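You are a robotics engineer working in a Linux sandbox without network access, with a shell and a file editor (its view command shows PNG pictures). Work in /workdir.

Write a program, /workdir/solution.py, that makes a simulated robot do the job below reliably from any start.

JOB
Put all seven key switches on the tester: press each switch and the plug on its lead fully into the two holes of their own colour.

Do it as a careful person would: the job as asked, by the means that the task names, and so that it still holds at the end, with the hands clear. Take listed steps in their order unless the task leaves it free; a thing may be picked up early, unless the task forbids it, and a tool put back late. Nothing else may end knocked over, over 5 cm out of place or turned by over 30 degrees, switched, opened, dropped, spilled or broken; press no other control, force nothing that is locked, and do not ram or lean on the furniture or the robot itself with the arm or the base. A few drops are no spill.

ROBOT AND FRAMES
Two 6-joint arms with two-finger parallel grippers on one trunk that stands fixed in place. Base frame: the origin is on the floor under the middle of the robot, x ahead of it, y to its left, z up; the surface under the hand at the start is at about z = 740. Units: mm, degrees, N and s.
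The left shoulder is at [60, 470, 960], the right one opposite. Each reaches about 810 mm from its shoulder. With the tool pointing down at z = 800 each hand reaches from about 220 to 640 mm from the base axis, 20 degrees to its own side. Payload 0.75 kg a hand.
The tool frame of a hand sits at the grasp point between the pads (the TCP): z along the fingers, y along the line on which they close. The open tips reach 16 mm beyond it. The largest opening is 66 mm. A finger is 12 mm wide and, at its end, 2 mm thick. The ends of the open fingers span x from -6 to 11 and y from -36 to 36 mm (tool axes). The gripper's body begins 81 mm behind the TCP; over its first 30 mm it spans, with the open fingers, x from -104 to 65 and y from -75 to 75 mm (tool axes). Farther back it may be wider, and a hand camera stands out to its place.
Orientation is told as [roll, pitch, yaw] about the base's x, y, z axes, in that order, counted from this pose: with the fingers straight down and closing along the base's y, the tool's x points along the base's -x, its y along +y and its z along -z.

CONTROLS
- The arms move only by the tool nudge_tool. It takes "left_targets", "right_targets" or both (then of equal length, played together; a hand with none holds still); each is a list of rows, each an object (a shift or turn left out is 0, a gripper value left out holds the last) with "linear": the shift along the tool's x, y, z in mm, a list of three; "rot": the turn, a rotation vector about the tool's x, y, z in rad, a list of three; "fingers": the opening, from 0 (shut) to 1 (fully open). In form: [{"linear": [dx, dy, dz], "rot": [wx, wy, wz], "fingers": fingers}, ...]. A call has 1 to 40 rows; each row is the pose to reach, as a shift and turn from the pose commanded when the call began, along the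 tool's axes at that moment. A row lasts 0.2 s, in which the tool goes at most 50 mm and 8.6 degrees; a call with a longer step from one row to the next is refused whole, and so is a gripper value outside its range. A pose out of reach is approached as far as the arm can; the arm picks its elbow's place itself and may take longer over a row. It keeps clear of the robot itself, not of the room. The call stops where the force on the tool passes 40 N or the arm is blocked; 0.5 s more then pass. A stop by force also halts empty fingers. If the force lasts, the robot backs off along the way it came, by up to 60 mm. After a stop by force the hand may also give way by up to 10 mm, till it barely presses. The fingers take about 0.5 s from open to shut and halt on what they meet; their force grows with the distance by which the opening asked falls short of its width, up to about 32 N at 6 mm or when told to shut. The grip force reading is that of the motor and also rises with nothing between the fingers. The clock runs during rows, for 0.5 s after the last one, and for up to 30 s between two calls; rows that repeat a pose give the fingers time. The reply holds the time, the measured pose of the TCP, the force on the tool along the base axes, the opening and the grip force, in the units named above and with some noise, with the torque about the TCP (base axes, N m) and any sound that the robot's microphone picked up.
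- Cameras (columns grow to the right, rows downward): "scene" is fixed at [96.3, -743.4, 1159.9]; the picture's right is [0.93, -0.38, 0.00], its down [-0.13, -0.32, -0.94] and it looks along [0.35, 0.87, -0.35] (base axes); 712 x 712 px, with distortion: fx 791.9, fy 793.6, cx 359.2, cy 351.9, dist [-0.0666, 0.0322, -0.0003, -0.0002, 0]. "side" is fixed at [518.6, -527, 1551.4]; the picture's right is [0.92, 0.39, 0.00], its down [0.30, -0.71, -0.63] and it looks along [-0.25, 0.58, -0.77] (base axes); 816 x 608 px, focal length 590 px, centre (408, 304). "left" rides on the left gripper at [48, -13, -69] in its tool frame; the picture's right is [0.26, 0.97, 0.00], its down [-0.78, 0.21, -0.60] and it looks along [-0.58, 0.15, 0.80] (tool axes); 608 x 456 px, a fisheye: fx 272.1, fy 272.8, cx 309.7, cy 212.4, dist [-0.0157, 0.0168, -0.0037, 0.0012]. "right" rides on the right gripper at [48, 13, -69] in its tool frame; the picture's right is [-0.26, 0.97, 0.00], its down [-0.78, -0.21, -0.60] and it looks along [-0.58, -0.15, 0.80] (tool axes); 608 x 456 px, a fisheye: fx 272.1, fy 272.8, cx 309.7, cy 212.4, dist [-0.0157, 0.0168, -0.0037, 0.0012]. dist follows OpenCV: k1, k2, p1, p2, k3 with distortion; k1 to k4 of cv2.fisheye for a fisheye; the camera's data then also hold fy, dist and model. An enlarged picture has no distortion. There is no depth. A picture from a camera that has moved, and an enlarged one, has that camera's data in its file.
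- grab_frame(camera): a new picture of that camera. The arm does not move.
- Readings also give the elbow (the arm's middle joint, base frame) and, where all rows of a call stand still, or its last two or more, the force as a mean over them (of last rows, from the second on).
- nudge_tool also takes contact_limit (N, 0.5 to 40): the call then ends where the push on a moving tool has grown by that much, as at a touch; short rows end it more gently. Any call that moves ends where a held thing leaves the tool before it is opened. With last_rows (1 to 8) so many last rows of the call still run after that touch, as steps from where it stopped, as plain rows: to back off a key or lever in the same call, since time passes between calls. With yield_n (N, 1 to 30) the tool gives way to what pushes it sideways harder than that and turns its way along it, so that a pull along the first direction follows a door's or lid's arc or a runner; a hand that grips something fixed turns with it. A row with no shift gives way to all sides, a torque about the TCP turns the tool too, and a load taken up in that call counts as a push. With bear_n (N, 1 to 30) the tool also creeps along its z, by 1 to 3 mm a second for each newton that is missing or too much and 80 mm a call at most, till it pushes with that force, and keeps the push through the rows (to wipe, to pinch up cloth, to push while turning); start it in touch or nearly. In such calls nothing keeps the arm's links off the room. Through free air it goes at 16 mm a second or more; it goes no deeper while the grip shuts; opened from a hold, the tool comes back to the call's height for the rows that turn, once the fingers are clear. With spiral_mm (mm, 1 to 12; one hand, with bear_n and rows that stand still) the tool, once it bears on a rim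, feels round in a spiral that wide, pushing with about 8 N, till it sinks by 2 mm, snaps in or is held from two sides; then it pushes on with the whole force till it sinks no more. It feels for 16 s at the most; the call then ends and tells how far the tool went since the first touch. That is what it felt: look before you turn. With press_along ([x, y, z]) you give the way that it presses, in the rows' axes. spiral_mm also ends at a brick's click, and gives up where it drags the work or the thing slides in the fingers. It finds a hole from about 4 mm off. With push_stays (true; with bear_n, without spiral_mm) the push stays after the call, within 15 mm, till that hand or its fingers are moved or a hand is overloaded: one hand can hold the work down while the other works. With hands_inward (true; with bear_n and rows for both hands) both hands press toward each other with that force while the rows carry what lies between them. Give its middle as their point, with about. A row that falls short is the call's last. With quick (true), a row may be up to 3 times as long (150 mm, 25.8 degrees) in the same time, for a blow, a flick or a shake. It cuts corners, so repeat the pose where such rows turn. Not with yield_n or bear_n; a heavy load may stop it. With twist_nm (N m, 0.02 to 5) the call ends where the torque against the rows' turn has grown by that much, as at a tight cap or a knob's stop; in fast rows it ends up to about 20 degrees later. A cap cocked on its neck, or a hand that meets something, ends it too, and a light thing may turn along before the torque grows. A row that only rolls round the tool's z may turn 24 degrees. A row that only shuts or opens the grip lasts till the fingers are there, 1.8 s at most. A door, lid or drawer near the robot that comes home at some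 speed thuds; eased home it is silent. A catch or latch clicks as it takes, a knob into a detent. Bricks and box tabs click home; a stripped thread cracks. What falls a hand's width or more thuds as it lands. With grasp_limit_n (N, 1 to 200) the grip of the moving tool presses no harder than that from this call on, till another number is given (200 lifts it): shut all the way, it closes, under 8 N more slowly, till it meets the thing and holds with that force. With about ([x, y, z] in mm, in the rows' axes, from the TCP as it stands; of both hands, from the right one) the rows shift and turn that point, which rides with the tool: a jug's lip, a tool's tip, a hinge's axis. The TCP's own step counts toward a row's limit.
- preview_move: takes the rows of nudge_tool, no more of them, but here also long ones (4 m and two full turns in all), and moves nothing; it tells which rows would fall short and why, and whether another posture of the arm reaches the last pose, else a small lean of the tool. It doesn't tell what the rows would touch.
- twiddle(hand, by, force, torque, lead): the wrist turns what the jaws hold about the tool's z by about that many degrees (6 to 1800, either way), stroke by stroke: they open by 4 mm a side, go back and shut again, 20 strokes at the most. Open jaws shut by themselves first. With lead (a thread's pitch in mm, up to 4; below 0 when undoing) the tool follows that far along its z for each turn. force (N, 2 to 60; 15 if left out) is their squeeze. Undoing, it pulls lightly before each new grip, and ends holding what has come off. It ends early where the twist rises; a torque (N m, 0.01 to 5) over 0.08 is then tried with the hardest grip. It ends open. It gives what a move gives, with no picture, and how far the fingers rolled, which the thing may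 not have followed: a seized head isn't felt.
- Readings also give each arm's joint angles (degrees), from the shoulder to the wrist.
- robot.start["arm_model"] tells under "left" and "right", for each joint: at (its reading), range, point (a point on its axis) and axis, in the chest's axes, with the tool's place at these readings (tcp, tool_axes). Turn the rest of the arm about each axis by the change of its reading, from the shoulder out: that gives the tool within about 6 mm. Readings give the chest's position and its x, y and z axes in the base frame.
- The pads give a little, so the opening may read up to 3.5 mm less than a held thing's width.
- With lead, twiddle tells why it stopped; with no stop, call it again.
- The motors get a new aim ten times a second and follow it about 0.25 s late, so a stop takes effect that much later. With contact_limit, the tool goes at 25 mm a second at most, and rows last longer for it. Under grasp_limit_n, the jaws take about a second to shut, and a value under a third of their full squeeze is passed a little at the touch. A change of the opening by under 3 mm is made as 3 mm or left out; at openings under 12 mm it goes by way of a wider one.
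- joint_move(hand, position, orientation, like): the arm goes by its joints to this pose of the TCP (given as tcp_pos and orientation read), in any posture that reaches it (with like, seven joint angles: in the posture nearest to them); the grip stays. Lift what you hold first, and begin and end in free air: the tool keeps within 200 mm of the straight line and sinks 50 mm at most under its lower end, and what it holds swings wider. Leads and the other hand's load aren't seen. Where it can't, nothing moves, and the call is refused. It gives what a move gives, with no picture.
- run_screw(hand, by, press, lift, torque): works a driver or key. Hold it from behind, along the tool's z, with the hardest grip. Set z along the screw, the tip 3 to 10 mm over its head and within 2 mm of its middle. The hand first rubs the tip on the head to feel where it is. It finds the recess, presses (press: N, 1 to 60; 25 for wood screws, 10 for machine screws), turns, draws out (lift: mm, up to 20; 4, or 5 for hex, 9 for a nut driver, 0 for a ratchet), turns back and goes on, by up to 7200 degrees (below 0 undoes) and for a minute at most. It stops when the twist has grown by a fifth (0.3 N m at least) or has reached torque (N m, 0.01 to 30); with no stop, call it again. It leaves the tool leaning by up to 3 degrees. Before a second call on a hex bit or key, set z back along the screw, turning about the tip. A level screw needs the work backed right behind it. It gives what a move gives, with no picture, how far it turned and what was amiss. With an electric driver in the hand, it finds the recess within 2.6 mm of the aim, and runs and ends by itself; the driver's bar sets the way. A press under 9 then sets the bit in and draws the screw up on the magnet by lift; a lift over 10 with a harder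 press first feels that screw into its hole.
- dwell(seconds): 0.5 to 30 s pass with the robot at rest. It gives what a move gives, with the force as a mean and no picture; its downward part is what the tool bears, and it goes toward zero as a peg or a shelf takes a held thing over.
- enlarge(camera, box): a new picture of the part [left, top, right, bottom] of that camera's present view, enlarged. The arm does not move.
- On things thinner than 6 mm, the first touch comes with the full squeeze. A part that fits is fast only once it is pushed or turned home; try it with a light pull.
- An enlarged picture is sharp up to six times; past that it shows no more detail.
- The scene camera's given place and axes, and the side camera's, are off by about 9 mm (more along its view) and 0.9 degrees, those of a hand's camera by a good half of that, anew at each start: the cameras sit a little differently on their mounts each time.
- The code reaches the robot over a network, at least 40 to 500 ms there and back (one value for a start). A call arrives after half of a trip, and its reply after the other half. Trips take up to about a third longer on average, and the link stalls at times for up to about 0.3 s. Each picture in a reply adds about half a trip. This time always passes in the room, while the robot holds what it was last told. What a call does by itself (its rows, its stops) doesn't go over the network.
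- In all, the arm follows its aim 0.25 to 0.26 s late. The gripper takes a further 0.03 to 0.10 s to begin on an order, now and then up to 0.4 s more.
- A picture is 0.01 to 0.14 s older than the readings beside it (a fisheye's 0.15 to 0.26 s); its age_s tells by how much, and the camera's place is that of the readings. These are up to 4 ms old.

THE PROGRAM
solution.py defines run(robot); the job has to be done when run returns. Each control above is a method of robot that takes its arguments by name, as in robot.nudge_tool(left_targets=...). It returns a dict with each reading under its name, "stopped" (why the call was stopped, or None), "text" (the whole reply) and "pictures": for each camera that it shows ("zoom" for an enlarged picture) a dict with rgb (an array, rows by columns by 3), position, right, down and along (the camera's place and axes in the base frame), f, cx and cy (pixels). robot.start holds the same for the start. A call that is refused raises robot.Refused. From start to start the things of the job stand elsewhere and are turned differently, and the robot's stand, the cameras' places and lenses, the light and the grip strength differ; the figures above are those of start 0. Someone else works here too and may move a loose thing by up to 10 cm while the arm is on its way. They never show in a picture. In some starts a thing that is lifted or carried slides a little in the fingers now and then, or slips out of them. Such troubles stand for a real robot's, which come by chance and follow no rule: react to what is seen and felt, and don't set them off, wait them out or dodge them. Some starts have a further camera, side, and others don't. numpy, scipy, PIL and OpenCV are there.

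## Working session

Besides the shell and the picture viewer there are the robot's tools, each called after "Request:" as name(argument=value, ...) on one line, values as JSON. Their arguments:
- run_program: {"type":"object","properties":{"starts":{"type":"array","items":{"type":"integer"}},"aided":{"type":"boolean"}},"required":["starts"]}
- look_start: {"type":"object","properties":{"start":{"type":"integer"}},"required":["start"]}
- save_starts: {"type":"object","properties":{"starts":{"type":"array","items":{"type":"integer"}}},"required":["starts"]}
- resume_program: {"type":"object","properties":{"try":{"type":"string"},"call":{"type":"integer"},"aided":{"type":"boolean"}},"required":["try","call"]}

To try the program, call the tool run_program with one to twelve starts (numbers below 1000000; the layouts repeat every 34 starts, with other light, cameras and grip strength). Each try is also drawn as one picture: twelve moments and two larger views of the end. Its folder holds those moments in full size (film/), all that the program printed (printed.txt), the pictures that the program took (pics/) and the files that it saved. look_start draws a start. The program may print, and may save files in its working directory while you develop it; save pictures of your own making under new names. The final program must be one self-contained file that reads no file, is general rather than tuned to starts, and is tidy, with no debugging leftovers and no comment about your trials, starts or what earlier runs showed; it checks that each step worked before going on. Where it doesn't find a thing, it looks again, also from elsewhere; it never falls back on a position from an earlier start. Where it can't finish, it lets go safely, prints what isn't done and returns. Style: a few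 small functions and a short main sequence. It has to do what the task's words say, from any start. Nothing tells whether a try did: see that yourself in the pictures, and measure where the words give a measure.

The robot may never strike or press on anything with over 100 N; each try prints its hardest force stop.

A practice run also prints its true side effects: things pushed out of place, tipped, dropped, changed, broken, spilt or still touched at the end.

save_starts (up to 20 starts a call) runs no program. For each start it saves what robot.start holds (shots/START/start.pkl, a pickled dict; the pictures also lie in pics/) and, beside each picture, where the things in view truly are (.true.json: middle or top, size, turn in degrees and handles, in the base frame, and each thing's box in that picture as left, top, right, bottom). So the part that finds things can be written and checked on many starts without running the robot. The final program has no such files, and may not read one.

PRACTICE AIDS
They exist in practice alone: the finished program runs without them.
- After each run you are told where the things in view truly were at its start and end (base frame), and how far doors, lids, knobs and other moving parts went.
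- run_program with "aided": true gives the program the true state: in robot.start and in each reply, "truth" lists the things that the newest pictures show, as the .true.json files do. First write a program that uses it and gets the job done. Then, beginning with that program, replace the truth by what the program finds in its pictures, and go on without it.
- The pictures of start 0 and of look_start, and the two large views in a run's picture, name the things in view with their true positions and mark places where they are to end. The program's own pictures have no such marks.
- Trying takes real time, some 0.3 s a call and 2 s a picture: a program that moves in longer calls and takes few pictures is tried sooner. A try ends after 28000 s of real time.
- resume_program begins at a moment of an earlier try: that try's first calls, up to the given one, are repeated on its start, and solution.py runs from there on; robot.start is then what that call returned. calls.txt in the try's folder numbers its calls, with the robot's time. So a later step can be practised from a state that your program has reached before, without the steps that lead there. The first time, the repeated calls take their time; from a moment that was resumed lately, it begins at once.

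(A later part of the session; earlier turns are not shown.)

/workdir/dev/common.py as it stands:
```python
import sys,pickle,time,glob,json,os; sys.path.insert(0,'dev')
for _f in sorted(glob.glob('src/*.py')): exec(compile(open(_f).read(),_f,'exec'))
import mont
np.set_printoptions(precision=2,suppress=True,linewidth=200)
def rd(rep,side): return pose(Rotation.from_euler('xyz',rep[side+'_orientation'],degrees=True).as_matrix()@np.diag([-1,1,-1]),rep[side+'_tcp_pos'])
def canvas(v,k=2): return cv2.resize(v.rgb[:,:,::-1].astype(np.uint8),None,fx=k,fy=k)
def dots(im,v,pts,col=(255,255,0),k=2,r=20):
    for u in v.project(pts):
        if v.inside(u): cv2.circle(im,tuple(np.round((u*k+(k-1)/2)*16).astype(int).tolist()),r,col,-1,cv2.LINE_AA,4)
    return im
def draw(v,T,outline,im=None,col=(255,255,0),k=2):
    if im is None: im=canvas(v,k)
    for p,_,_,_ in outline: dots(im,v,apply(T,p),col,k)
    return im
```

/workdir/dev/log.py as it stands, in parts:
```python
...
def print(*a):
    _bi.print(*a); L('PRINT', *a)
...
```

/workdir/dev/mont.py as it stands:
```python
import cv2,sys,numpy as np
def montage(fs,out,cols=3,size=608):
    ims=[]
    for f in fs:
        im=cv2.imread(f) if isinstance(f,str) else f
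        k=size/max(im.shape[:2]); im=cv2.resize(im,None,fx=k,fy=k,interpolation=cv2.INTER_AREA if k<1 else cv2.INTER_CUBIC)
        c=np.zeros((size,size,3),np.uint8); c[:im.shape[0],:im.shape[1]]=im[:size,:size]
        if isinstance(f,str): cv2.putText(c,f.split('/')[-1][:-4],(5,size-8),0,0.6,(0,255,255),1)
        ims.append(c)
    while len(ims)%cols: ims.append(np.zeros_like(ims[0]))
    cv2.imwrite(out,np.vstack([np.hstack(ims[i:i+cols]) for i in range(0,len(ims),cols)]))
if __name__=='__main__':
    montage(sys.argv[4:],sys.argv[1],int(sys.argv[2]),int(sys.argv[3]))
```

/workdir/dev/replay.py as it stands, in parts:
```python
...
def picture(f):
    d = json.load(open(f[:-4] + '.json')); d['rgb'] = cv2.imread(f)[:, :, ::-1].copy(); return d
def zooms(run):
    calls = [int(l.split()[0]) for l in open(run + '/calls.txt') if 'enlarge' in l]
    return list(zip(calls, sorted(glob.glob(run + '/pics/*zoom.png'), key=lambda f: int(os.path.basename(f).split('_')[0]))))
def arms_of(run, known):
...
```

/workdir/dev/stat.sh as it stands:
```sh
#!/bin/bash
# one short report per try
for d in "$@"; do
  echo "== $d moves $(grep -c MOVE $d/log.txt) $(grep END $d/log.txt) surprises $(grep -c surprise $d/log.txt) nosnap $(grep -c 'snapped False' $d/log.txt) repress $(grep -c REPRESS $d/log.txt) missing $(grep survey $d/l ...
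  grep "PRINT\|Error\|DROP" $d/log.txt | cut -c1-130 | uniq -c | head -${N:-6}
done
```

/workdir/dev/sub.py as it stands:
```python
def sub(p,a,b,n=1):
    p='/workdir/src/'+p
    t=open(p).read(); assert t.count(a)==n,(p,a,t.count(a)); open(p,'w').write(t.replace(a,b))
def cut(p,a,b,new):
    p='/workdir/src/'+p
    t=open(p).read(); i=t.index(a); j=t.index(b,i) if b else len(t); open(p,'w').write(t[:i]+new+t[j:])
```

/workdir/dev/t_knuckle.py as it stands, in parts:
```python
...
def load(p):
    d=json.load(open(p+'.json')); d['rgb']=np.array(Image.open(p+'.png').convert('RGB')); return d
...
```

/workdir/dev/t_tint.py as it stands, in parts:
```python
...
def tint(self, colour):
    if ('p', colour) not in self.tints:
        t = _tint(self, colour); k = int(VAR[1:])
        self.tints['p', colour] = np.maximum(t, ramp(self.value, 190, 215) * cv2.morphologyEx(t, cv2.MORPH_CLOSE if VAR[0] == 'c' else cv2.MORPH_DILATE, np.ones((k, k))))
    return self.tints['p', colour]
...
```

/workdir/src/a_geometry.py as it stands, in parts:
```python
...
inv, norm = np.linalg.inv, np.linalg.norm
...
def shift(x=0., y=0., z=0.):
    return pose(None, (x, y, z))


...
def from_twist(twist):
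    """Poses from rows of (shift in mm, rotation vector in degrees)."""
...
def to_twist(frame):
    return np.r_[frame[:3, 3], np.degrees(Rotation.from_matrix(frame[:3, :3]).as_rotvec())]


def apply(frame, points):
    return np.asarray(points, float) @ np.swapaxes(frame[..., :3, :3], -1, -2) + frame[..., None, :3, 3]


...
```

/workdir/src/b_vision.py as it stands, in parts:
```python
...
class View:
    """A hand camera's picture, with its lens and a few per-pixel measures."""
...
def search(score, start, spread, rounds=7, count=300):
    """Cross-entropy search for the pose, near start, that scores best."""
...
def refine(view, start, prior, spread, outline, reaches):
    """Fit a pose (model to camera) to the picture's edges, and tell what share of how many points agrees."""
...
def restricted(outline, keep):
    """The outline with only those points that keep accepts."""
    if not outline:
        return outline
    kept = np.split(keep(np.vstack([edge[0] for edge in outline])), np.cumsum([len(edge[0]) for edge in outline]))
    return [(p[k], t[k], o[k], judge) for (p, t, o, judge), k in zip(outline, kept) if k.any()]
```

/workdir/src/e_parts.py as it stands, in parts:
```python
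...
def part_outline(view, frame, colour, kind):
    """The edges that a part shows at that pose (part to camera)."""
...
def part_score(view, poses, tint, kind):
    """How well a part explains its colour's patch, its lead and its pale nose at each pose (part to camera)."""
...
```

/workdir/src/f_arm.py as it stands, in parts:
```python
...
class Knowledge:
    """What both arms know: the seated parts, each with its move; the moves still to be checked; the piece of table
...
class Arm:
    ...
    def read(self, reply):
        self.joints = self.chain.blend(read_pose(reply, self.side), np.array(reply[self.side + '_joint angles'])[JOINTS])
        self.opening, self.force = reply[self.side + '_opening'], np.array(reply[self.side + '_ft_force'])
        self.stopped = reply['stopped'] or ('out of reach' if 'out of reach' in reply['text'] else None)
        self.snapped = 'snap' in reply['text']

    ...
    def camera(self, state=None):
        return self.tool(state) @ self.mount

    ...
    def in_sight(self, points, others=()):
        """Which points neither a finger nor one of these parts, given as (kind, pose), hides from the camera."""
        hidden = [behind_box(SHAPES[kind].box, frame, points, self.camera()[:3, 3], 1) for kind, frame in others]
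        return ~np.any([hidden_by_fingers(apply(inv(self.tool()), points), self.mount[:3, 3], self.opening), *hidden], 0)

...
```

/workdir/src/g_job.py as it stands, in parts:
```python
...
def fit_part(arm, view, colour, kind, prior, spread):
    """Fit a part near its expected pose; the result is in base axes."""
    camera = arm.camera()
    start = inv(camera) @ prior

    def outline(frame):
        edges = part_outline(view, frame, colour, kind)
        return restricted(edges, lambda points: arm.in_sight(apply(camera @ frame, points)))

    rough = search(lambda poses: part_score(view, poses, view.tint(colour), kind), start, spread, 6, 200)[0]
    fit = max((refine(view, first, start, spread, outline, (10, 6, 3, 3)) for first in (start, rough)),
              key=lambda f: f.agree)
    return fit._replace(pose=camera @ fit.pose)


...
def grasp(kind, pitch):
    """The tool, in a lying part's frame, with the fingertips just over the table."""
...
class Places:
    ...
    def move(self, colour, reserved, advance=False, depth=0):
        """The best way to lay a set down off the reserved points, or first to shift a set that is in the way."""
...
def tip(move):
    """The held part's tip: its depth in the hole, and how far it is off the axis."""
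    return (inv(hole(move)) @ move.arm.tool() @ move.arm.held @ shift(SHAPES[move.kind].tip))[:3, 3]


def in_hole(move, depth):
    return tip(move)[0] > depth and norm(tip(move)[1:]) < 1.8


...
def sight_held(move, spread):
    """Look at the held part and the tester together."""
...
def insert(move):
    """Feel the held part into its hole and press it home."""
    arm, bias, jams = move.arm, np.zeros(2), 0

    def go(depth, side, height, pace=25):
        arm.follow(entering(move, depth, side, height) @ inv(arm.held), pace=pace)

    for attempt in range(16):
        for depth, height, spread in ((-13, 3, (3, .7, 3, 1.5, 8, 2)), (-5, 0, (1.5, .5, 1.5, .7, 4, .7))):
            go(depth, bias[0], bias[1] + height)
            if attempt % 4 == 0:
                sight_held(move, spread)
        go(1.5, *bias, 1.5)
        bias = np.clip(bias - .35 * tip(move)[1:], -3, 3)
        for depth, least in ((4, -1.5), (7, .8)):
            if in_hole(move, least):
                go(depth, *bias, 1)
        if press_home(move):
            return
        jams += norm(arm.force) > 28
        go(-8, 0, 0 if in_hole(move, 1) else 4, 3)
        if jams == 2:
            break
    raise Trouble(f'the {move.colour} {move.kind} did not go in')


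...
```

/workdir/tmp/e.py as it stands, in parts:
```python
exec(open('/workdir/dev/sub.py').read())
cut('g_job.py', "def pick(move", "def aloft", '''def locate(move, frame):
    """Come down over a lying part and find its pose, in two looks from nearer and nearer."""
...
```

View /workdir/tmp/m.jpg

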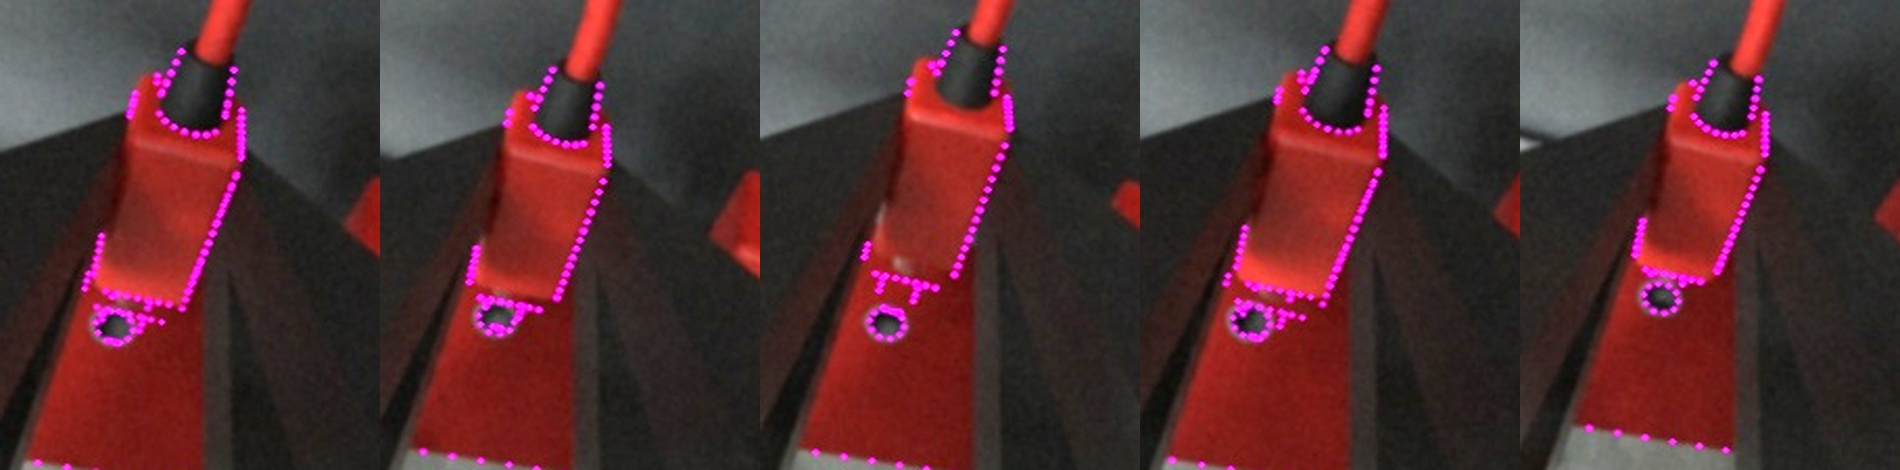

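```bash
cd /workdir && cat dev/replay.py; python3 - <<'E'
import glob,re,numpy as np,collections
rows=[]
for d in sorted(glob.glob('runs/03[3-7]_*')):
    L=open(d+'/log.txt').read().split('\n')
    cur=None
    for i,l in enumerate(L):
        if ' MOVE ' in l:
            cur=dict(d=d,move=l.split('MOVE')[1].split('cost')[0].strip(),fits=[],n=0,home='HOME' in l,picked=False); rows.append(cur)
        elif cur is None: continue
        elif 'picked' in l: cur['picked']=True
        elif 'let go' in l or 'PRINT' in l: cur=None
        elif 'fit_part' in l and cur['picked']:
            m=re.search(r'f(\d+) agree (\S+) \[(.*)\]',l); cur['fits'].append((int(m[1]),float(m[2]),np.array(m[3].split(),float)))
        elif ' tip ' in l: cur['n']+=1
R=[r for r in rows if r['home'] and len(r['fits'])>=2]
print(len(R))
for kind in ('switch','plug'):
    K=[r for r in R if kind in r['move']]
    n=np.array([r['n'] for r in K]); print(kind,len(K),'calls pct',np.percentile(n,[50,90,97,99,100]))
    for k in (0,1):
        a=np.array([r['fits'][k][1] for r in K]); t=np.array([r['fits'][k][2] for r in K])
        print('  look',k,'agree',np.percentile(a,[0,1,5,50]).round(2),'sd',t.std(0).round(2),'mean',t.mean(0).round(2),'max',np.abs(t).max(0))
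for r in R:
    if abs(r['fits'][1][2][4])>2.5 or r['n']>22: print(r['d'][5:],r['move'],r['n'],[(f[0],f[1],f[2][2],f[2][4]) for f in r['fits']])
E
```

```text
exec(open('dev/common.py').read())
def picture(f):
    d = json.load(open(f[:-4] + '.json')); d['rgb'] = cv2.imread(f)[:, :, ::-1].copy(); return d
def zooms(run):
    calls = [int(l.split()[0]) for l in open(run + '/calls.txt') if 'enlarge' in l]
    return list(zip(calls, sorted(glob.glob(run + '/pics/*zoom.png'), key=lambda f: int(os.path.basename(f).split('_')[0]))))
def arms_of(run, known):
    S = pickle.load(open(run + '/sights.pkl', 'rb')); arms = {}
    for s in S:
        if s['side'] in arms: continue
        a = arms[s['side']] = Arm.__new__(Arm); a.side, a.known, a.mount, a.nominal = s['side'], known, s['mount'], s['nominal']
        a.chain = Chain.__new__(Chain); a.chain.__dict__.update(s['chain']); a.joints = s['joints']
        a.held, a.kind, a.opening, a.sighted, a.shunned = None, None, 66., None, defaultdict(float)
    return arms, S
727
switch 364 calls pct [ 9.   15.   19.11 29.   56.  ]
  look 0 agree [0.72 0.76 0.79 0.89] sd [0.55 0.28 0.68 0.34 1.29 0.45] mean [ 0.29 -0.07 -0.21 -0.16 -0.6  -0.18] max [2.05 1.25 3.71 1.77 6.69 1.81]
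  look 1 agree [0.71 0.76 0.8  0.89] sd [0.33 0.25 0.37 0.11 0.4  0.12] mean [ 0.12 -0.03  0.03 -0.01  0.03  0.01] max [1.5  1.54 2.4  0.5  4.38 0.64]
plug 363 calls pct [ 9.   13.   17.   22.14 93.  ]
  look 0 agree [0.77 0.79 0.82 0.96] sd [0.54 0.26 0.49 0.54 0.68 0.47] mean [ 0.59  0.01 -0.14  0.05 -1.01 -0.01] max [4.25 0.85 5.07 2.   5.93 1.61]
  look 1 agree [0.7  0.77 0.8  0.96] sd [0.32 0.22 0.33 0.1  0.67 0.09] mean [ 0.13 -0.05  0.03  0.   -0.11 -0.01] max [1.3  0.84 1.77 0.38 6.36 0.55]
033_start115 right green switch p5 30 [(102, 0.95, np.float64(0.18), np.float64(-0.05)), (103, 0.95, np.float64(0.28), np.float64(0.02)), (104, 0.93, np.float64(0.61), np.float64(-1.17)), (105, 0.95, np.float64(0.39), np.float64(-0.77))]
033_start117 right green switch p25 27 [(84, 0.92, np.float64(0.02), np.float64(-0.51)), (85, 0.95, np.float64(0.16), np.float64(-0.06)), (86, 0.95, np.float64(0.17), np.float64(-1.58)), (87, 0.97, np.float64(0.06), np.float64(0.08))]
033_start117 right orange plug p30 24 [(128, 1.0, np.float64(-0.15), np.float64(-0.48)), (129, 1.0, np.float64(0.28), np.float64(-0.1))]
033_start117 right yellow plug p10 32 [(200, 0.85, np.float64(0.37), np.float64(-0.68)), (201, 0.7, np.float64(1.77), np.float64(-6.36)), (202, 0.8, np.float64(-1.56), np.float64(6.38)), (203, 0.79, np.float64(0.16), np.float64(-0.14))]
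033_start118 left green switch p25 9 [(76, 0.94, np.float64(0.12), np.float64(-1.0)), (77, 0.95, np.float64(-2.05), np.float64(2.96))]
033_start122 left yellow switch p35 29 [(142, 0.95, np.float64(-2.76), np.float64(-2.0)), (143, 0.95, np.float64(0.3), np.float64(-0.06)), (144, 0.95, np.float64(0.71), np.float64(-3.09)), (145, 0.95, np.float64(0.4), np.float64(-0.03))]
034_start207 right blue switch p40 24 [(122, 0.95, np.float64(1.1), np.float64(-0.51)), (123, 0.96, np.float64(0.69), np.float64(-0.21))]
034_start216 right green switch p30 29 [(70, 0.96, np.float64(0.13), np.float64(-3.75)), (71, 0.96, np.float64(0.1), np.float64(-0.07)), (72, 0.96, np.float64(-2.31), np.float64(3.82)), (73, 0.96, np.float64(-0.15), np.float64(-0.03))]
034_start223 left red switch p40 8 [(18, 0.94, np.float64(-1.02), np.float64(-4.73)), (19, 0.93, np.float64(-2.4), np.float64(2.71))]
036_start311 left green plug p15 93 [(98, 0.83, np.float64(1.0), np.float64(-5.14)), (99, 0.7, np.float64(1.09), np.float64(-4.78)), (100, 0.64, np.float64(1.74), np.float64(-6.37)), (101, 0.61, np.float64(-0.59), np.float64(-1.26)), (102, 0.69, np.float64(-2.6), np.float64(15.26)), (103, 0.73, np.float64(0.61), np.float64(-3.4)), (104, 0.85, np.float64(-2.56), np.float64(6.25)), (105, 0.8, np.float64(1.55), np.float64(-3.9))]
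036_start330 right purple plug p10 13 [(160, 0.85, np.float64(-0.83), np.float64(-0.73)), (161, 0.79, np.float64(0.96), np.float64(-4.19))]
036_start331 right green switch p35 56 [(94, 0.93, np.float64(0.08), np.float64(-0.86)), (95, 0.92, np.float64(0.02), np.float64(-0.19)), (96, 0.89, np.float64(0.24), np.float64(-1.45)), (97, 0.91, np.float64(-0.26), np.float64(-0.01)), (98, 0.89, np.float64(0.11), np.float64(-2.29)), (99, 0.91, np.float64(-0.13), np.float64(-0.14))]
037_start409 right blue plug p20 17 [(126, 0.83, np.float64(0.5), np.float64(-5.93)), (127, 0.98, np.float64(-0.88), np.float64(4.37))]
037_start412 right purple switch p25 55 [(156, 0.8, np.float64(-0.18), np.float64(-0.99)), (157, 0.82, np.float64(-0.66), np.float64(-0.35)), (158, 0.81, np.float64(-0.33), np.float64(-1.85)), (159, 0.82, np.float64(-0.16), np.float64(-0.15)), (160, 0.73, np.float64(-0.39), np.float64(-1.22)), (161, 0.81, np.float64(-0.28), np.float64(-0.2))]
037_start413 right purple plug p10 13 [(184, 0.77, np.float64(1.32), np.float64(-5.59)), (185, 0.76, np.float64(-1.59), np.float64(4.98))]
037_start414 left red plug p10 55 [(34, 0.93, np.float64(-0.29), np.float64(-1.07)), (35, 0.74, np.float64(1.34), np.float64(-4.84)), (36, 0.67, np.float64(1.49), np.float64(-6.43)), (37, 0.66, np.float64(0.44), np.float64(-1.0)), (38, 0.64, np.float64(1.61), np.float64(-7.07)), (39, 0.7, np.float64(0.79), np.float64(-3.93))]
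037_start415 right orange switch p20 13 [(102, 0.86, np.float64(-0.34), np.float64(-0.63)), (103, 0.92, np.float64(-1.84), np.float64(4.38))]
```

```bash
cd /workdir && cat dev/common.py && cat > dev/t_held.py <<'E'
exec(open('dev/replay.py').read())
import re,sys
np.set_printoptions(precision=2,suppress=True,linewidth=200)
def cases(d):
    cur=None
    for l in open(d+'/log.txt'):
        if ' MOVE ' in l:
            w=l.split('MOVE')[1].split()
            cur=dict(side=w[0],colour=w[1],kind=w[2],pitch=int(w[3][1:]),held=None,k=0) if 'HOME' in l else None
        elif cur is None: continue
        elif 'picked' in l:
            m=re.search(r'opening (\S+) rise (\S+) off \[(.*?)\]',l)
            cur['opening']=float(m[1]); cur['held']=cur['first']=inv(grasp(cur['kind'],cur['pitch']))@shift(*np.array(m[3].split(),float))
        elif 'let go' in l or 'PRINT' in l: cur=None
        elif 'fit_part' in l and cur['held'] is not None:
            m=re.search(r'f(\d+) agree (\S+) \[(.*)\]',l)
            yield dict(cur,n=int(m[1]),agree=float(m[2]),tw=np.array(m[3].split(),float))
            cur['held']=cur['held']@from_twist(np.array(m[3].split(),float)); cur['k']+=1
SP=((3, .7, 3, 1.5, 8, 2),(1.5, .5, 1.5, .7, 4, .7))
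out=[]
for d in sys.argv[2:]:
    known=Knowledge(); arms,S=arms_of(d,known); Z=zooms(d)
    for c in cases(d):
        if c['kind']!='plug' : continue
        arm=arms[c['side']]; arm.opening=c['opening']
        view=View(picture(Z[c['n']-3][1])); camera=arm.camera(); spread=SP[c['k']%2]
        start=inv(arm.mount)@c['first']
        def outline(frame):
            edges = part_outline(view, frame, c['colour'], c['kind'])
            return restricted(edges, lambda points: arm.in_sight(apply(camera @ frame, points)))
        spread=SP[0]
        rough = search(lambda poses: part_score(view, poses, view.tint(c['colour']), c['kind']), start, spread, 6, 200)[0]
        fs=[refine(view,f,start,spread,outline,r) for f,r in ((start,(10,6,3,3)),(rough,(10,6,3,3)),(start,(6,3,3)),(start,(4,3,3)),(start,(3,3,3)))]
        out.append((d,c['n'],c['colour'],c['pitch'],c['k'],[(f.agree,to_twist(inv(start)@f.pose)) for f in fs]))
pickle.dump(out,open(sys.argv[1],'wb'))
E
(OMP_NUM_THREADS=1 python3 dev/t_held.py tmp/h1.pkl runs/036_* &  OMP_NUM_THREADS=1 python3 dev/t_held.py tmp/h2.pkl runs/037_* ; wait)
python3 - <<'E'
import pickle,numpy as np
np.set_printoptions(precision=2,suppress=True,linewidth=200)
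O=pickle.load(open('tmp/h1.pkl','rb'))+pickle.load(open('tmp/h2.pkl','rb'))
print(len(O))
for name,ix in (('now',[0,1]),('+6',[0,1,2]),('+4',[0,1,3]),('+3',[0,1,4]),('6,rough',[2,1]),('4,rough',[3,1]),('3,rough',[4,1])):
    B=[max((o[5][i] for i in ix),key=lambda f:f[0]) for o in O]
    t=np.array([b[1] for b in B]); print(name,'agree',np.mean([b[0] for b in B]).round(3),'sd',t.std(0),'bad',(np.abs(t[:,4]+1)>2.5).sum())
for o in O:
    if any(abs(f[1][4]+1)>2.5 for f in o[5]): print(o[0][5:],*o[1:5],' | '.join('%.2f %5.1f'%(f[0],f[1][4]) for f in o[5]))
E
```

```text
import sys,pickle,time,glob,json,os; sys.path.insert(0,'dev')
for _f in sorted(glob.glob('src/*.py')): exec(compile(open(_f).read(),_f,'exec'))
import mont
np.set_printoptions(precision=2,suppress=True,linewidth=200)
def rd(rep,side): return pose(Rotation.from_euler('xyz',rep[side+'_orientation'],degrees=True).as_matrix()@np.diag([-1,1,-1]),rep[side+'_tcp_pos'])
def canvas(v,k=2): return cv2.resize(v.rgb[:,:,::-1].astype(np.uint8),None,fx=k,fy=k)
def dots(im,v,pts,col=(255,255,0),k=2,r=20):
    for u in v.project(pts):
        if v.inside(u): cv2.circle(im,tuple(np.round((u*k+(k-1)/2)*16).astype(int).tolist()),r,col,-1,cv2.LINE_AA,4)
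    return im
def draw(v,T,outline,im=None,col=(255,255,0),k=2):
    if im is None: im=canvas(v,k)
    for p,_,_,_ in outline: dots(im,v,apply(T,p),col,k)
    return imTraceback (most recent call last):
  File "/workdir/dev/t_held.py", line 26, in <module>
    view=View(picture(Z[c['n']-3][1])); camera=arm.camera(); spread=SP[c['k']%2]
                      ~^^^^^^^^^^
IndexError: list index out of range
Traceback (most recent call last):
  File "<stdin>", line 3, in <module>
FileNotFoundError: [Errno 2] No such file or directory: 'tmp/h1.pkl'
```

```bash
cd /workdir && for d in runs/03[67]_*; do echo $d $(grep -c enlarge $d/calls.txt) $(ls $d/pics/*zoom.png | wc -l) $(ls $d/fit_* | wc -l); done
```

```text
runs/036_start311 204 0 206
runs/036_start323 194 0 196
runs/036_start330 174 0 176
runs/036_start331 208 0 210
runs/036_start332 198 0 200
runs/036_start333 174 0 176
runs/036_start334 210 0 212
runs/036_start335 282 282 284
runs/036_start336 186 0 188
runs/036_start337 174 0 176
runs/036_start338 180 0 182
runs/036_start339 238 0 240
runs/037_start408 186 186 188
runs/037_start409 186 186 188
runs/037_start410 180 180 182
runs/037_start411 201 201 203
runs/037_start412 184 184 186
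runs/037_start413 198 198 200
runs/037_start414 203 203 205
runs/037_start415 186 186 188
runs/037_start416 174 174 176
runs/037_start417 180 180 182
runs/037_start418 180 180 182
runs/037_start419 180 180 182ls: cannot access 'runs/036_start311/pics/*zoom.png': No such file or directory
ls: cannot access 'runs/036_start323/pics/*zoom.png': No such file or directory
ls: cannot access 'runs/036_start330/pics/*zoom.png': No such file or directory
ls: cannot access 'runs/036_start331/pics/*zoom.png': No such file or directory
ls: cannot access 'runs/036_start332/pics/*zoom.png': No such file or directory
ls: cannot access 'runs/036_start333/pics/*zoom.png': No such file or directory
ls: cannot access 'runs/036_start334/pics/*zoom.png': No such file or directory
ls: cannot access 'runs/036_start336/pics/*zoom.png': No such file or directory
ls: cannot access 'runs/036_start337/pics/*zoom.png': No such file or directory
ls: cannot access 'runs/036_start338/pics/*zoom.png': No such file or directory
ls: cannot access 'runs/036_start339/pics/*zoom.png': No such file or directory
```

```bash
cd /workdir && cat > dev/t_held_show.py <<'E'
import pickle,numpy as np,sys
np.set_printoptions(precision=2,suppress=True,linewidth=200)
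O=sum((pickle.load(open(f,'rb')) for f in sys.argv[1:]),[])
print(len(O))
for name,ix in (('now',[0,1]),('+6',[0,1,2]),('+4',[0,1,3]),('+3',[0,1,4]),('6,rough',[2,1]),('4,rough',[3,1]),('3,rough',[4,1])):
    B=[max((o[5][i] for i in ix),key=lambda f:f[0]) for o in O]
    t=np.array([b[1] for b in B]); print(name,'agree',np.mean([b[0] for b in B]).round(3),'sd',t.std(0),'bad',(np.abs(t[:,4]+1)>2.5).sum())
for o in O:
    if any(abs(f[1][4]+1)>2.5 for f in o[5]): print(o[0][5:],*o[1:5],' | '.join('%.2f %5.1f'%(f[0],f[1][4]) for f in o[5]))
E
python3 dev/t_held_show.py tmp/h2.pkl; grep -n "MOVE\|PRINT" runs/036_start335/log.txt | wc -l; dev/stat.sh runs/036_start335 runs/036_start339
```

```text
174
now agree 0.934 sd [0.54 0.15 0.49 0.49 1.12 0.5 ] bad 5
+6 agree 0.936 sd [0.53 0.15 0.43 0.47 0.82 0.47] bad 2
+4 agree 0.937 sd [0.53 0.14 0.4  0.46 0.53 0.46] bad 1
+3 agree 0.937 sd [0.53 0.14 0.4  0.46 0.53 0.46] bad 1
6,rough agree 0.936 sd [0.53 0.14 0.42 0.47 0.82 0.47] bad 2
4,rough agree 0.937 sd [0.53 0.14 0.4  0.46 0.53 0.46] bad 1
3,rough agree 0.936 sd [0.53 0.14 0.39 0.47 0.54 0.46] bad 1
037_start408 152 yellow 20 0 0.99  -0.7 | 0.81  -6.9 | 0.99  -0.7 | 0.99  -0.7 | 0.99  -0.7
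037_start408 172 purple 15 0 0.93  -1.1 | 0.73 -13.8 | 0.93  -1.1 | 0.93  -1.1 | 0.93  -1.1
037_start408 173 purple 15 1 0.93  -1.0 | 0.84  -8.2 | 0.93  -1.0 | 0.93  -1.0 | 0.93  -1.0
037_start409 40 red 15 0 0.96  -0.9 | 0.82  -6.0 | 0.96  -0.9 | 0.96  -0.9 | 0.96  -0.9
037_start409 126 blue 20 0 0.99  -1.5 | 0.82  -5.9 | 0.99  -1.5 | 0.99  -1.5 | 0.99  -1.5
037_start409 146 yellow 15 0 0.92  -1.9 | 0.59 -10.4 | 0.92  -1.9 | 0.92  -1.9 | 0.92  -1.9
037_start409 172 purple 10 0 0.82  -1.6 | 0.67  -6.4 | 0.82  -1.6 | 0.82  -1.6 | 0.82  -1.6
037_start409 173 purple 10 1 0.79  -1.5 | 0.67  -9.6 | 0.79  -1.5 | 0.79  -1.5 | 0.79  -1.5
037_start410 34 red 10 0 0.81  -0.7 | 0.69 -11.0 | 0.81  -0.7 | 0.82  -0.7 | 0.81  -0.7
037_start410 35 red 10 1 0.87  -0.3 | 0.70  -8.2 | 0.87  -0.3 | 0.87  -0.3 | 0.87  -0.3
037_start410 146 yellow 15 0 0.91  -1.3 | 0.76 -10.0 | 0.92  -1.3 | 0.92  -1.3 | 0.92  -1.3
037_start410 167 purple 10 1 0.83  -1.1 | 0.58  -7.2 | 0.83  -1.1 | 0.83  -1.1 | 0.83  -1.1
037_start411 28 red 10 0 0.92  -0.8 | 0.81  -7.6 | 0.92  -0.8 | 0.92  -0.8 | 0.92  -0.8
037_start411 29 red 10 1 0.89  -0.7 | 0.78  -6.7 | 0.89  -0.7 | 0.89  -0.7 | 0.89  -0.7
037_start412 40 red 10 0 0.92  -1.2 | 0.47  -9.4 | 0.92  -1.2 | 0.92  -1.2 | 0.92  -1.2
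037_start412 41 red 10 1 0.75  -7.5 | 0.79  -7.5 | 0.87  -1.3 | 0.87  -1.3 | 0.87  -1.3
037_start412 126 blue 15 0 0.90  -1.1 | 0.75  -8.9 | 0.90  -1.1 | 0.90  -1.1 | 0.90  -1.1
037_start412 146 yellow 15 0 0.84  -1.7 | 0.51  -9.6 | 0.84  -1.6 | 0.84  -1.7 | 0.84  -1.7
037_start412 147 yellow 15 1 0.84  -1.6 | 0.47 -10.6 | 0.84  -1.6 | 0.84  -1.6 | 0.84  -1.6
037_start412 171 purple 10 1 0.83  -1.2 | 0.64 -14.9 | 0.83  -1.2 | 0.83  -1.3 | 0.83  -1.2
037_start413 184 purple 10 0 0.77  -5.5 | 0.76  -5.5 | 0.86  -0.8 | 0.86  -0.8 | 0.86  -0.8
037_start413 185 purple 10 1 0.76  -0.4 | 0.60 -11.7 | 0.76  -0.4 | 0.76  -0.4 | 0.76  -0.4
037_start414 34 red 10 0 0.79  -7.3 | 0.77  -7.3 | 0.93  -1.0 | 0.93  -1.0 | 0.93  -1.1
037_start414 35 red 10 1 0.75  -7.0 | 0.77  -9.1 | 0.75  -6.7 | 0.88  -0.9 | 0.88  -1.0
037_start414 36 red 10 2 0.73  -4.1 | 0.58 -21.2 | 0.73  -4.1 | 0.73  -4.1 | 0.73  -4.1
037_start414 37 red 10 3 0.79  -2.7 | 0.64 -13.0 | 0.77  -2.4 | 0.77  -2.7 | 0.77  -2.7
037_start414 39 red 10 5 0.83  -1.9 | 0.64 -22.7 | 0.86  -2.0 | 0.86  -1.9 | 0.83  -1.9
037_start414 50 red 10 0 0.94  -1.2 | 0.80  -8.8 | 0.94  -1.2 | 0.94  -1.2 | 0.94  -1.2
037_start414 51 red 10 1 0.87  -1.7 | 0.78  -7.0 | 0.90  -1.5 | 0.90  -1.5 | 0.90  -1.5
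037_start414 188 purple 10 0 0.87  -1.0 | 0.66  -6.2 | 0.87  -1.0 | 0.87  -1.0 | 0.87  -1.0
037_start415 112 orange 15 0 0.94  -0.1 | 0.80  -3.6 | 0.94  -0.1 | 0.94  -0.0 | 0.94  -0.0
037_start415 132 blue 15 0 0.92  -0.2 | 0.78  -7.6 | 0.92  -0.2 | 0.92  -0.2 | 0.92  -0.2
037_start415 153 yellow 10 1 0.80  -0.6 | 0.67  -6.0 | 0.80  -0.6 | 0.80  -0.5 | 0.80  -0.5
037_start415 172 purple 10 0 0.83  -1.3 | 0.63 -10.8 | 0.83  -1.3 | 0.83  -1.3 | 0.83  -1.3
037_start415 173 purple 10 1 0.78  -1.0 | 0.67  -7.1 | 0.76  -1.0 | 0.78  -1.0 | 0.76  -1.0
037_start416 29 red 15 1 0.95  -1.0 | 0.79  -9.3 | 0.95  -1.0 | 0.95  -1.0 | 0.95  -1.1
037_start416 100 orange 40 0 0.95  -0.5 | 0.46 -13.9 | 0.95  -0.4 | 0.95  -0.4 | 0.95  -0.4
037_start417 34 red 15 0 0.97  -0.5 | 0.76  -7.1 | 0.97  -0.5 | 0.97  -0.5 | 0.97  -0.5
037_start417 35 red 15 1 0.97  -0.5 | 0.79  -6.7 | 0.97  -0.5 | 0.97  -0.5 | 0.97  -0.5
037_start417 166 purple 15 0 0.92  -1.1 | 0.63 -13.6 | 0.92  -1.1 | 0.92  -1.1 | 0.92  -1.1
037_start417 167 purple 15 1 0.92  -1.2 | 0.71  -9.8 | 0.92  -1.2 | 0.92  -1.2 | 0.92  -1.2
037_start418 34 red 20 0 0.96  -1.5 | 0.75  -7.8 | 0.96  -1.4 | 0.96  -1.5 | 0.96  -1.4
037_start418 35 red 20 1 0.97  -1.5 | 0.84  -7.9 | 0.97  -1.4 | 0.97  -1.5 | 0.97  -1.4
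037_start418 106 orange 20 0 0.95  -0.7 | 0.83  -6.3 | 0.95  -0.7 | 0.95  -0.7 | 0.95  -0.7
037_start418 107 orange 20 1 0.95  -0.7 | 0.74  -9.7 | 0.95  -0.7 | 0.95  -0.7 | 0.95  -0.7
037_start418 126 blue 15 0 0.82  -0.8 | 0.61  -9.6 | 0.84  -0.8 | 0.84  -0.8 | 0.84  -0.8
037_start418 147 yellow 10 1 0.79  -0.8 | 0.71  -9.8 | 0.79  -0.8 | 0.78  -0.8 | 0.78  -0.8
037_start419 28 red 10 0 0.93  -0.9 | 0.69 -11.4 | 0.93  -0.9 | 0.93  -0.9 | 0.93  -0.9
037_start419 29 red 10 1 0.91  -0.9 | 0.74  -8.5 | 0.90  -0.9 | 0.90  -0.9 | 0.91  -0.9
19
== runs/036_start335 moves 19 [c890 t1612 f284] END surprises 0 nosnap 0 repress 0 missing 0 maxshort -0.33 0.26 
== runs/036_start339 moves 19 [c791 t1515 f240] END surprises 0 nosnap 0 repress 0 missing 3 maxshort -0.39 0.37 
```

```bash
cd /workdir && awk '/MOVE right purple switch.*HOME/{p=1} p{print} /inserted/{if(p){exit}}' runs/037_start412/log.txt | cut -c1-140
```

```text
[c561 t1192 f152] MOVE right purple switch p25 cost 0.68 (298 -503 750 | -46) HOME (413 -250 777 | 6) roll -5
    sight f153 agree 1.00 n 176 tool moved [-0.2  -0.    0.21]
    fit_part f154 agree 0.86 [-2.58  0.86  0.06  0.12  1.23  1.6 ]
    fit_part f155 agree 0.90 [-0.18  0.35 -0.17 -0.16 -1.59  0.1 ]
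[c567 t1204 f155]   located; tilt 0 off [-2.77  1.21 -0.11 -0.02 -0.37  1.7 ]
[c570 t1209 f155]   picked; opening 18.9 rise 0 off [0.6  0.   0.86] force [-1.2  1.2 -0.2]
[c573 t1225 f155]   carried; opening 18.9
      c574 follow tip [-13.97  -0.85   2.3 ] F [-0.7 -1.   0. ] op 18.9
    fit_part f156 agree 0.80 [ 0.87 -0.26 -0.18 -0.34 -0.99 -1.65]
    sight f156 agree 1.00 n 14 tool moved [ 0.21 -0.01  0.07]
      c576 follow tip [-6.28 -0.92 -1.62] F [-2.8 -2.5  0. ] op 18.9
    fit_part f157 agree 0.82 [ 0.24  0.13 -0.66 -0.44 -0.35 -0.4 ]
    sight f157 agree 1.00 n 15 tool moved [ 0.14 -0.14  0.04]
      c578 follow tip [ 0.43 -1.05 -1.75] F [-2.7 -2.2 -0.5] op 18.9
      c579 follow tip [-8.57 -1.51 -0.13] F [ 0.9  0.9 -2.6] op 18.9
      c580 follow tip [-12.46  -1.6    1.1 ] F [ 2.   0.8 -1.5] op 18.9
      c581 follow tip [-4.49 -0.27  0.05] F [ 0.4 -1.4 -2. ] op 18.9
      c582 follow tip [1.39 0.21 1.1 ] F [-0.6  0.5  0.2] op 18.9
      c583 follow tip [ 1.64  0.26 -0.57] F [-2.5 -0.2 -0.3] op 18.9
      c584 follow tip [ 1.94  0.85 -2.54] F [-7.7 -0.4  1.7] op 18.9
      c585 follow tip [-7.19 -1.63  3.08] F [ 2.8  2.8 -1.7] op 18.9
      c586 follow tip [-13.15  -0.05   2.5 ] F [ 0.6 -1.  -2. ] op 18.9
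      c587 follow tip [-5.56 -0.98  0.21] F [-0.1 -0.3 -0.5] op 18.9
      c588 follow tip [ 0.83 -0.06 -0.14] F [-1.2 -1.5 -0.8] op 18.9
      c589 follow tip [ 3.47 -1.81 -0.1 ] F [-3.2 -1.6  1.6] op 18.9
      c590 follow tip [-8.6  -0.73  2.88] F [ 1.   1.5 -1.5] op 18.9
      c591 follow tip [-12.2   -0.23   3.09] F [-0.7  0.1 -1.9] op 18.9
      c592 follow tip [-5.52 -0.56  0.5 ] F [-1.8 -2.3 -0.8] op 18.9
      c593 follow tip [ 1.05  0.32 -0.68] F [ 1.   2.  -0.5] op 18.9
      c594 follow tip [ 2.26 -0.13 -0.44] F [-2.3 -2.3 -0.8] op 18.9
      c595 follow tip [ 3.68 -2.11 -1.16] F [-6.1 -3.3  1.1] op 18.9
      c596 follow tip [-9.06  0.3   3.9 ] F [-0.3  0.4 -1.6] op 18.9
      c597 follow tip [-13.04  -0.12   3.51] F [ 0.  -0.6 -1.5] op 18.9
    fit_part f158 agree 0.81 [-0.22  0.27 -0.33 -0.58 -1.85 -0.37]
    sight f158 agree 1.00 n 14 tool moved [ 0.03  0.03 -0.13]
      c599 follow tip [-4.22 -0.41  1.15] F [ 1.7  0.2 -1. ] op 18.9
    fit_part f159 agree 0.82 [ 0.31  0.06 -0.16  0.01 -0.15  0.05]
    sight f159 agree 1.00 n 13 tool moved [ 0.07  0.24 -0.12]
      c601 follow tip [ 0.82 -1.42 -0.43] F [ 1.6 -0.9 -0.9] op 18.9
      c602 follow tip [ 2.59 -0.66 -0.12] F [-2.2 -1.1  0. ] op 18.9
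      c603 follow tip [ 3.84 -1.47 -0.61] F [-7.6 -3.2  4.9] op 18.9
      c604 press tip [ 8.36 -1.63 -0.54] F [-10.2  -4.8   2.9] op 18.9
      c605 press tip [10.55 -1.81 -0.68] F [-20.3  -8.2   4.6] op 18.9
      c606 follow tip [-8.43 -0.36  4.29] F [-2.2 -2.6 -1.5] op 18.9
      c607 follow tip [-13.25   0.75   2.87] F [-0.7 -0.4 -1.4] op 18.9
      c608 follow tip [-4.04  0.67  0.65] F [ 1.7  0.2 -0.6] op 18.9
      c609 follow tip [1.01 0.59 0.19] F [-0.6 -0.4 -0.6] op 18.9
      c610 follow tip [ 1.86  1.26 -0.83] F [-4.2  1.6  1.8] op 18.9
      c611 follow tip [ 1.82  1.14 -2.79] F [-6.3 -1.4  0.7] op 18.9
      c612 follow tip [-6.87  0.93  4.1 ] F [-0.1  0.6 -1.3] op 18.9
      c613 follow tip [-13.08   0.12   3.84] F [-0.6  0.4 -2.5] op 18.9
      c614 follow tip [-3.17  1.05  2.09] F [ 0.   0.6 -1.7] op 18.9
      c615 follow tip [1.64 0.67 0.57] F [ 1.4  1.7 -0.9] op 18.9
      c616 follow tip [ 1.89  0.56 -0.5 ] F [-4.1 -2.6 -1.2] op 18.9
      c617 follow tip [ 1.82  0.82 -2.5 ] F [-8.4 -2.1 -1.6] op 18.9
      c618 follow tip [-7.88  0.33  4.01] F [ 1.2  1.2 -0.9] op 18.9
      c619 follow tip [-13.6    0.68   3.52] F [-0.4 -0.3 -2.6] op 18.9
      c620 follow tip [-4.37  0.75  1.71] F [-0.8 -1.  -1.2] op 18.9
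      c621 follow tip [1.98 0.6  0.23] F [ 0.2  0.7 -1. ] op 18.9
      c622 follow tip [ 1.78  0.62 -0.7 ] F [-6.2 -0.5 -0.4] op 18.9
      c623 follow tip [ 1.95  0.73 -2.3 ] F [-8.3 -0.1  0.4] op 18.9
      c624 follow tip [-8.88 -0.15  3.44] F [-2.2 -1.4 -1.7] op 18.9
      c625 follow tip [-13.08  -0.56   2.95] F [-1.4 -0.7 -1.6] op 18.9
    fit_part f160 agree 0.73 [-0.39  0.2  -0.39  0.27 -1.22  0.18]
    sight f160 agree 0.99 n 15 tool moved [ 0.22 -0.04  0.18]
      c627 follow tip [-2.16 -0.63  2.01] F [ 0.9  0.1 -1.4] op 18.9
    fit_part f161 agree 0.81 [-0.33  0.29 -0.28 -0.22 -0.2  -0.02]
    sight f161 agree 1.00 n 12 tool moved [-0.01 -0.13 -0.14]
      c629 follow tip [ 1.66 -1.19  0.01] F [1.  1.7 0.1] op 18.9
      c630 follow tip [ 3.35 -1.77  0.16] F [-3.4 -4.   1. ] op 18.9
      c631 follow tip [ 5.92 -1.79  0.15] F [-5.4 -6.1  1.1] op 18.9
      c632 press tip [ 9.28 -1.78  0.02] F [-13.7  -8.1   5.9] op 18.9
      ~ 633 heard: snap
      c633 press tip [14.47 -1.88 -0.02] F [-13.6  -5.7   1.2] op 18.9
      c634 press tip [14.66 -1.95 -0.04] F [-5.4  2.4 -6.3] op 18.9
[c634 t1341 f161]   inserted; snapped True
```

```bash
cd /workdir && python3 - <<'E'
import glob,re,numpy as np
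np.set_printoptions(precision=2,suppress=True,linewidth=200)
snap=[];abort=[]
for d in sorted(glob.glob('runs/03[0-7]_*')):
    try: L=open(d+'/log.txt').read().split('\n')
    except: continue
    prev=None;kind=None;sn=False
    for l in L:
        if ' MOVE ' in l: kind=l.split('MOVE')[1].split()[1:3]; prev=None
        if 'heard: snap' in l: sn=True
        m=re.search(r'c(\d+) (\w+) tip \[(.*?)\] F \[(.*?)\]',l)
        if m:
            t=np.array(m[3].split(),float);F=np.array(m[4].split(),float)
            if sn: snap.append(t); sn=False
            if prev is not None and prev[0][0]>0 and t[0]<-5.5 : abort.append((d[5:],kind,int(m[1]),*prev))
            prev=(t,F,m[2])
S=np.array(snap); r=np.linalg.norm(S[:,1:],axis=1); print(len(S),'lateral at snap',np.percentile(r,[50,90,99,100]))
A=np.array([a[3] for a in abort]); print(len(A),'abort depth',np.percentile(A[:,0],[10,50,90,95,99,100]))
for a in abort:
    if a[3][0]>2.6: print(*a)
E
```

```text
1069 lateral at snap [0.6  1.06 1.59 1.92]
312 abort depth [ 0.25  1.22  2.91  4.11  9.56 10.55]
030_start22 ['green', 'plug'] 323 [ 3.47 -0.5  -2.09] [-4.5  2.8  3.8] follow
030_start22 ['green', 'plug'] 337 [ 3.49 -0.35 -1.94] [-5.3  4.  -0.5] follow
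030_start32 ['blue', 'switch'] 454 [ 9.3  -1.89  0.31] [-13.8  -9.1   5.1] press
031_start1 ['red', 'switch'] 170 [ 9.59 -0.55 -0.09] [15.1 -2.8 -0.7] press
031_start2 ['red', 'switch'] 166 [ 6.79  0.27 -0.19] [ 8.4 -0.1  2.5] press
031_start3 ['red', 'switch'] 118 [ 6.33 -0.42 -0.26] [10.1 -0.9  0.5] press
031_start6 ['red', 'switch'] 138 [ 9.97  0.27 -0.08] [15.8 -3.   0.1] press
031_start7 ['red', 'switch'] 140 [ 8.75  0.19 -0.07] [10.6 -1.8  0.2] press
031_start8 ['red', 'switch'] 116 [ 6.29 -0.86 -0.37] [ 7.7 -1.9  0. ] press
031_start9 ['red', 'switch'] 199 [ 9.63 -0.16 -0.09] [16.9 -2.6 -1. ] press
032_start37 ['blue', 'switch'] 451 [ 3.02  1.76 -1.  ] [-3.3  2.   3.6] follow
032_start37 ['blue', 'switch'] 461 [ 4.25  1.53 -1.13] [-5.2 -5.2  0.4] follow
032_start38 ['green', 'switch'] 294 [ 3.84  0.62 -2.63] [-0.2 10.   0.4] press
032_start38 ['green', 'switch'] 300 [ 2.75  0.91 -2.07] [-5.9 -5.4 -1.1] follow
032_start38 ['green', 'switch'] 305 [ 2.69  0.9  -2.16] [3.3 7.3 0.9] follow
033_start122 ['yellow', 'switch'] 541 [ 3.32 -0.97 -2.63] [  2.  -10.6   3.1] follow
034_start207 ['blue', 'switch'] 453 [ 3.22  1.42 -1.2 ] [-8.1 -8.1  4.3] follow
035_start26 ['orange', 'switch'] 608 [ 6.15 -0.02 -1.35] [ 9.2 -4.5  5.2] press
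036_start311 ['green', 'plug'] 364 [ 3.34 -0.8  -2.07] [-8.3  3.5 -0.3] follow
036_start311 ['green', 'plug'] 371 [ 3.72 -1.08 -1.49] [-18.9   8.9   5.2] press
036_start311 ['green', 'plug'] 377 [ 3.3  -2.13 -2.37] [-4.2  1.2 -0.1] follow
036_start311 ['green', 'plug'] 389 [ 3.99 -2.03  0.01] [-26.6  -4.8   1.1] press
036_start311 ['green', 'plug'] 403 [ 2.64 -2.68 -1.32] [-3.1 -1.8  0.2] follow
036_start311 ['green', 'plug'] 411 [ 2.94 -1.87 -0.48] [-13.1  -0.8  -4.1] press
036_start311 ['green', 'plug'] 417 [ 2.91 -1.79 -2.12] [-5.1  1.9 -0.8] follow
036_start311 ['green', 'plug'] 449 [ 3.85 -1.67  1.56] [-5.7  2.2  1.1] follow
036_start331 ['green', 'switch'] 359 [ 8.43 -0.71 -1.99] [-18.2 -11.3   3.2] press
036_start331 ['green', 'switch'] 366 [ 6.71 -0.48 -1.84] [ 2.  12.9 -2.7] press
036_start331 ['green', 'switch'] 392 [ 3.28  0.48 -1.99] [-2.2 -0.2  0. ] follow
036_start331 ['green', 'plug'] 441 [ 6.91 -0.85 -1.63] [-23.8  11.    3.6] press
036_start337 ['purple', 'switch'] 566 [ 5.44 -0.81 -1.65] [-8.5 -4.2  0. ] press
037_start411 ['yellow', 'switch'] 562 [ 4.91 -0.38 -1.53] [12.7 -6.8  1.4] press
037_start412 ['purple', 'switch'] 590 [ 3.47 -1.81 -0.1 ] [-3.2 -1.6  1.6] follow
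037_start412 ['purple', 'switch'] 596 [ 3.68 -2.11 -1.16] [-6.1 -3.3  1.1] follow
037_start412 ['purple', 'switch'] 606 [10.55 -1.81 -0.68] [-20.3  -8.2   4.6] press
037_start415 ['white', 'switch'] 186 [ 2.74 -0.26 -1.91] [-0.1 -0.2  7.5] follow
037_start419 ['blue', 'switch'] 404 [ 2.87  0.95 -1.86] [-1.7  9.3  4.2] press
```

```bash
cd /workdir && cp -r src tmp/src_037 && python3 - <<'E'
exec(open('dev/sub.py').read())
sub('g_job.py','''    fit = max((refine(view, first, start, spread, outline, (10, 6, 3, 3)) for first in (start, rough)),
              key=lambda f: f.agree)
''','''    fit = max((refine(view, first, start, spread, outline, (*wide, 3, 3))
               for first, wide in ((start, (3,)), (start, (10, 6)), (rough, (10, 6)))), key=lambda f: f.agree)
''')
sub('g_job.py','''def in_hole(move, depth):
    return tip(move)[0] > depth and norm(tip(move)[1:]) < 1.8
''','''def in_hole(move, least):
    """Whether the tip is so deep and near the axis; the deeper it is, the less the axis counts."""
    depth, *aside = tip(move)
    return depth > least and norm(aside) < np.interp(depth, (2.5, 6), (1.8, 3))
''')
sub('g_job.py','''    arm, bias, jams = move.arm, np.zeros(2), 0
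''','''    arm, taken, bias, jams = move.arm, move.arm.held, np.zeros(2), 0
''')
sub('g_job.py','''    for attempt in range(16):
        for depth, height, spread in ((-13, 3, (3, .7, 3, 1.5, 8, 2)), (-5, 0, (1.5, .5, 1.5, .7, 4, .7))):
            go(depth, bias[0], bias[1] + height)
            if attempt % 4 == 0:
                sight_held(move, spread)
''','''    for afresh in (True, False, False, False) * 4:
        arm.held = taken if afresh else arm.held
        for depth, height, spread in ((-13, 3, (3, .7, 3, 1.5, 8, 2)), (-5, 0, (1.5, .5, 1.5, .7, 4, .7))):
            go(depth, bias[0], bias[1] + height)
            if afresh:
                sight_held(move, spread)
''')
E
python3 dev/build.py dev/hooks.py dev/log.py; awk 'length>120' src/*.py; diff -r src tmp/src_037 | head -60; rm -rf runs/036_*/pics
```

```text
diff -r src/g_job.py tmp/src_037/g_job.py
51,52c51,52
<     fit = max((refine(view, first, start, spread, outline, (*wide, 3, 3))
<                for first, wide in ((start, (3,)), (start, (10, 6)), (rough, (10, 6)))), key=lambda f: f.agree)
---
>     fit = max((refine(view, first, start, spread, outline, (10, 6, 3, 3)) for first in (start, rough)),
>               key=lambda f: f.agree)
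412,415c412,413
< def in_hole(move, least):
<     """Whether the tip is so deep and near the axis; the deeper it is, the less the axis counts."""
<     depth, *aside = tip(move)
<     return depth > least and norm(aside) < np.interp(depth, (2.5, 6), (1.8, 3))
---
> def in_hole(move, depth):
>     return tip(move)[0] > depth and norm(tip(move)[1:]) < 1.8
464c462
<     arm, taken, bias, jams = move.arm, move.arm.held, np.zeros(2), 0
---
>     arm, bias, jams = move.arm, np.zeros(2), 0
469,470c467
<     for afresh in (True, False, False, False) * 4:
<         arm.held = taken if afresh else arm.held
---
>     for attempt in range(16):
473c470
<             if afresh:
---
>             if attempt % 4 == 0:
```

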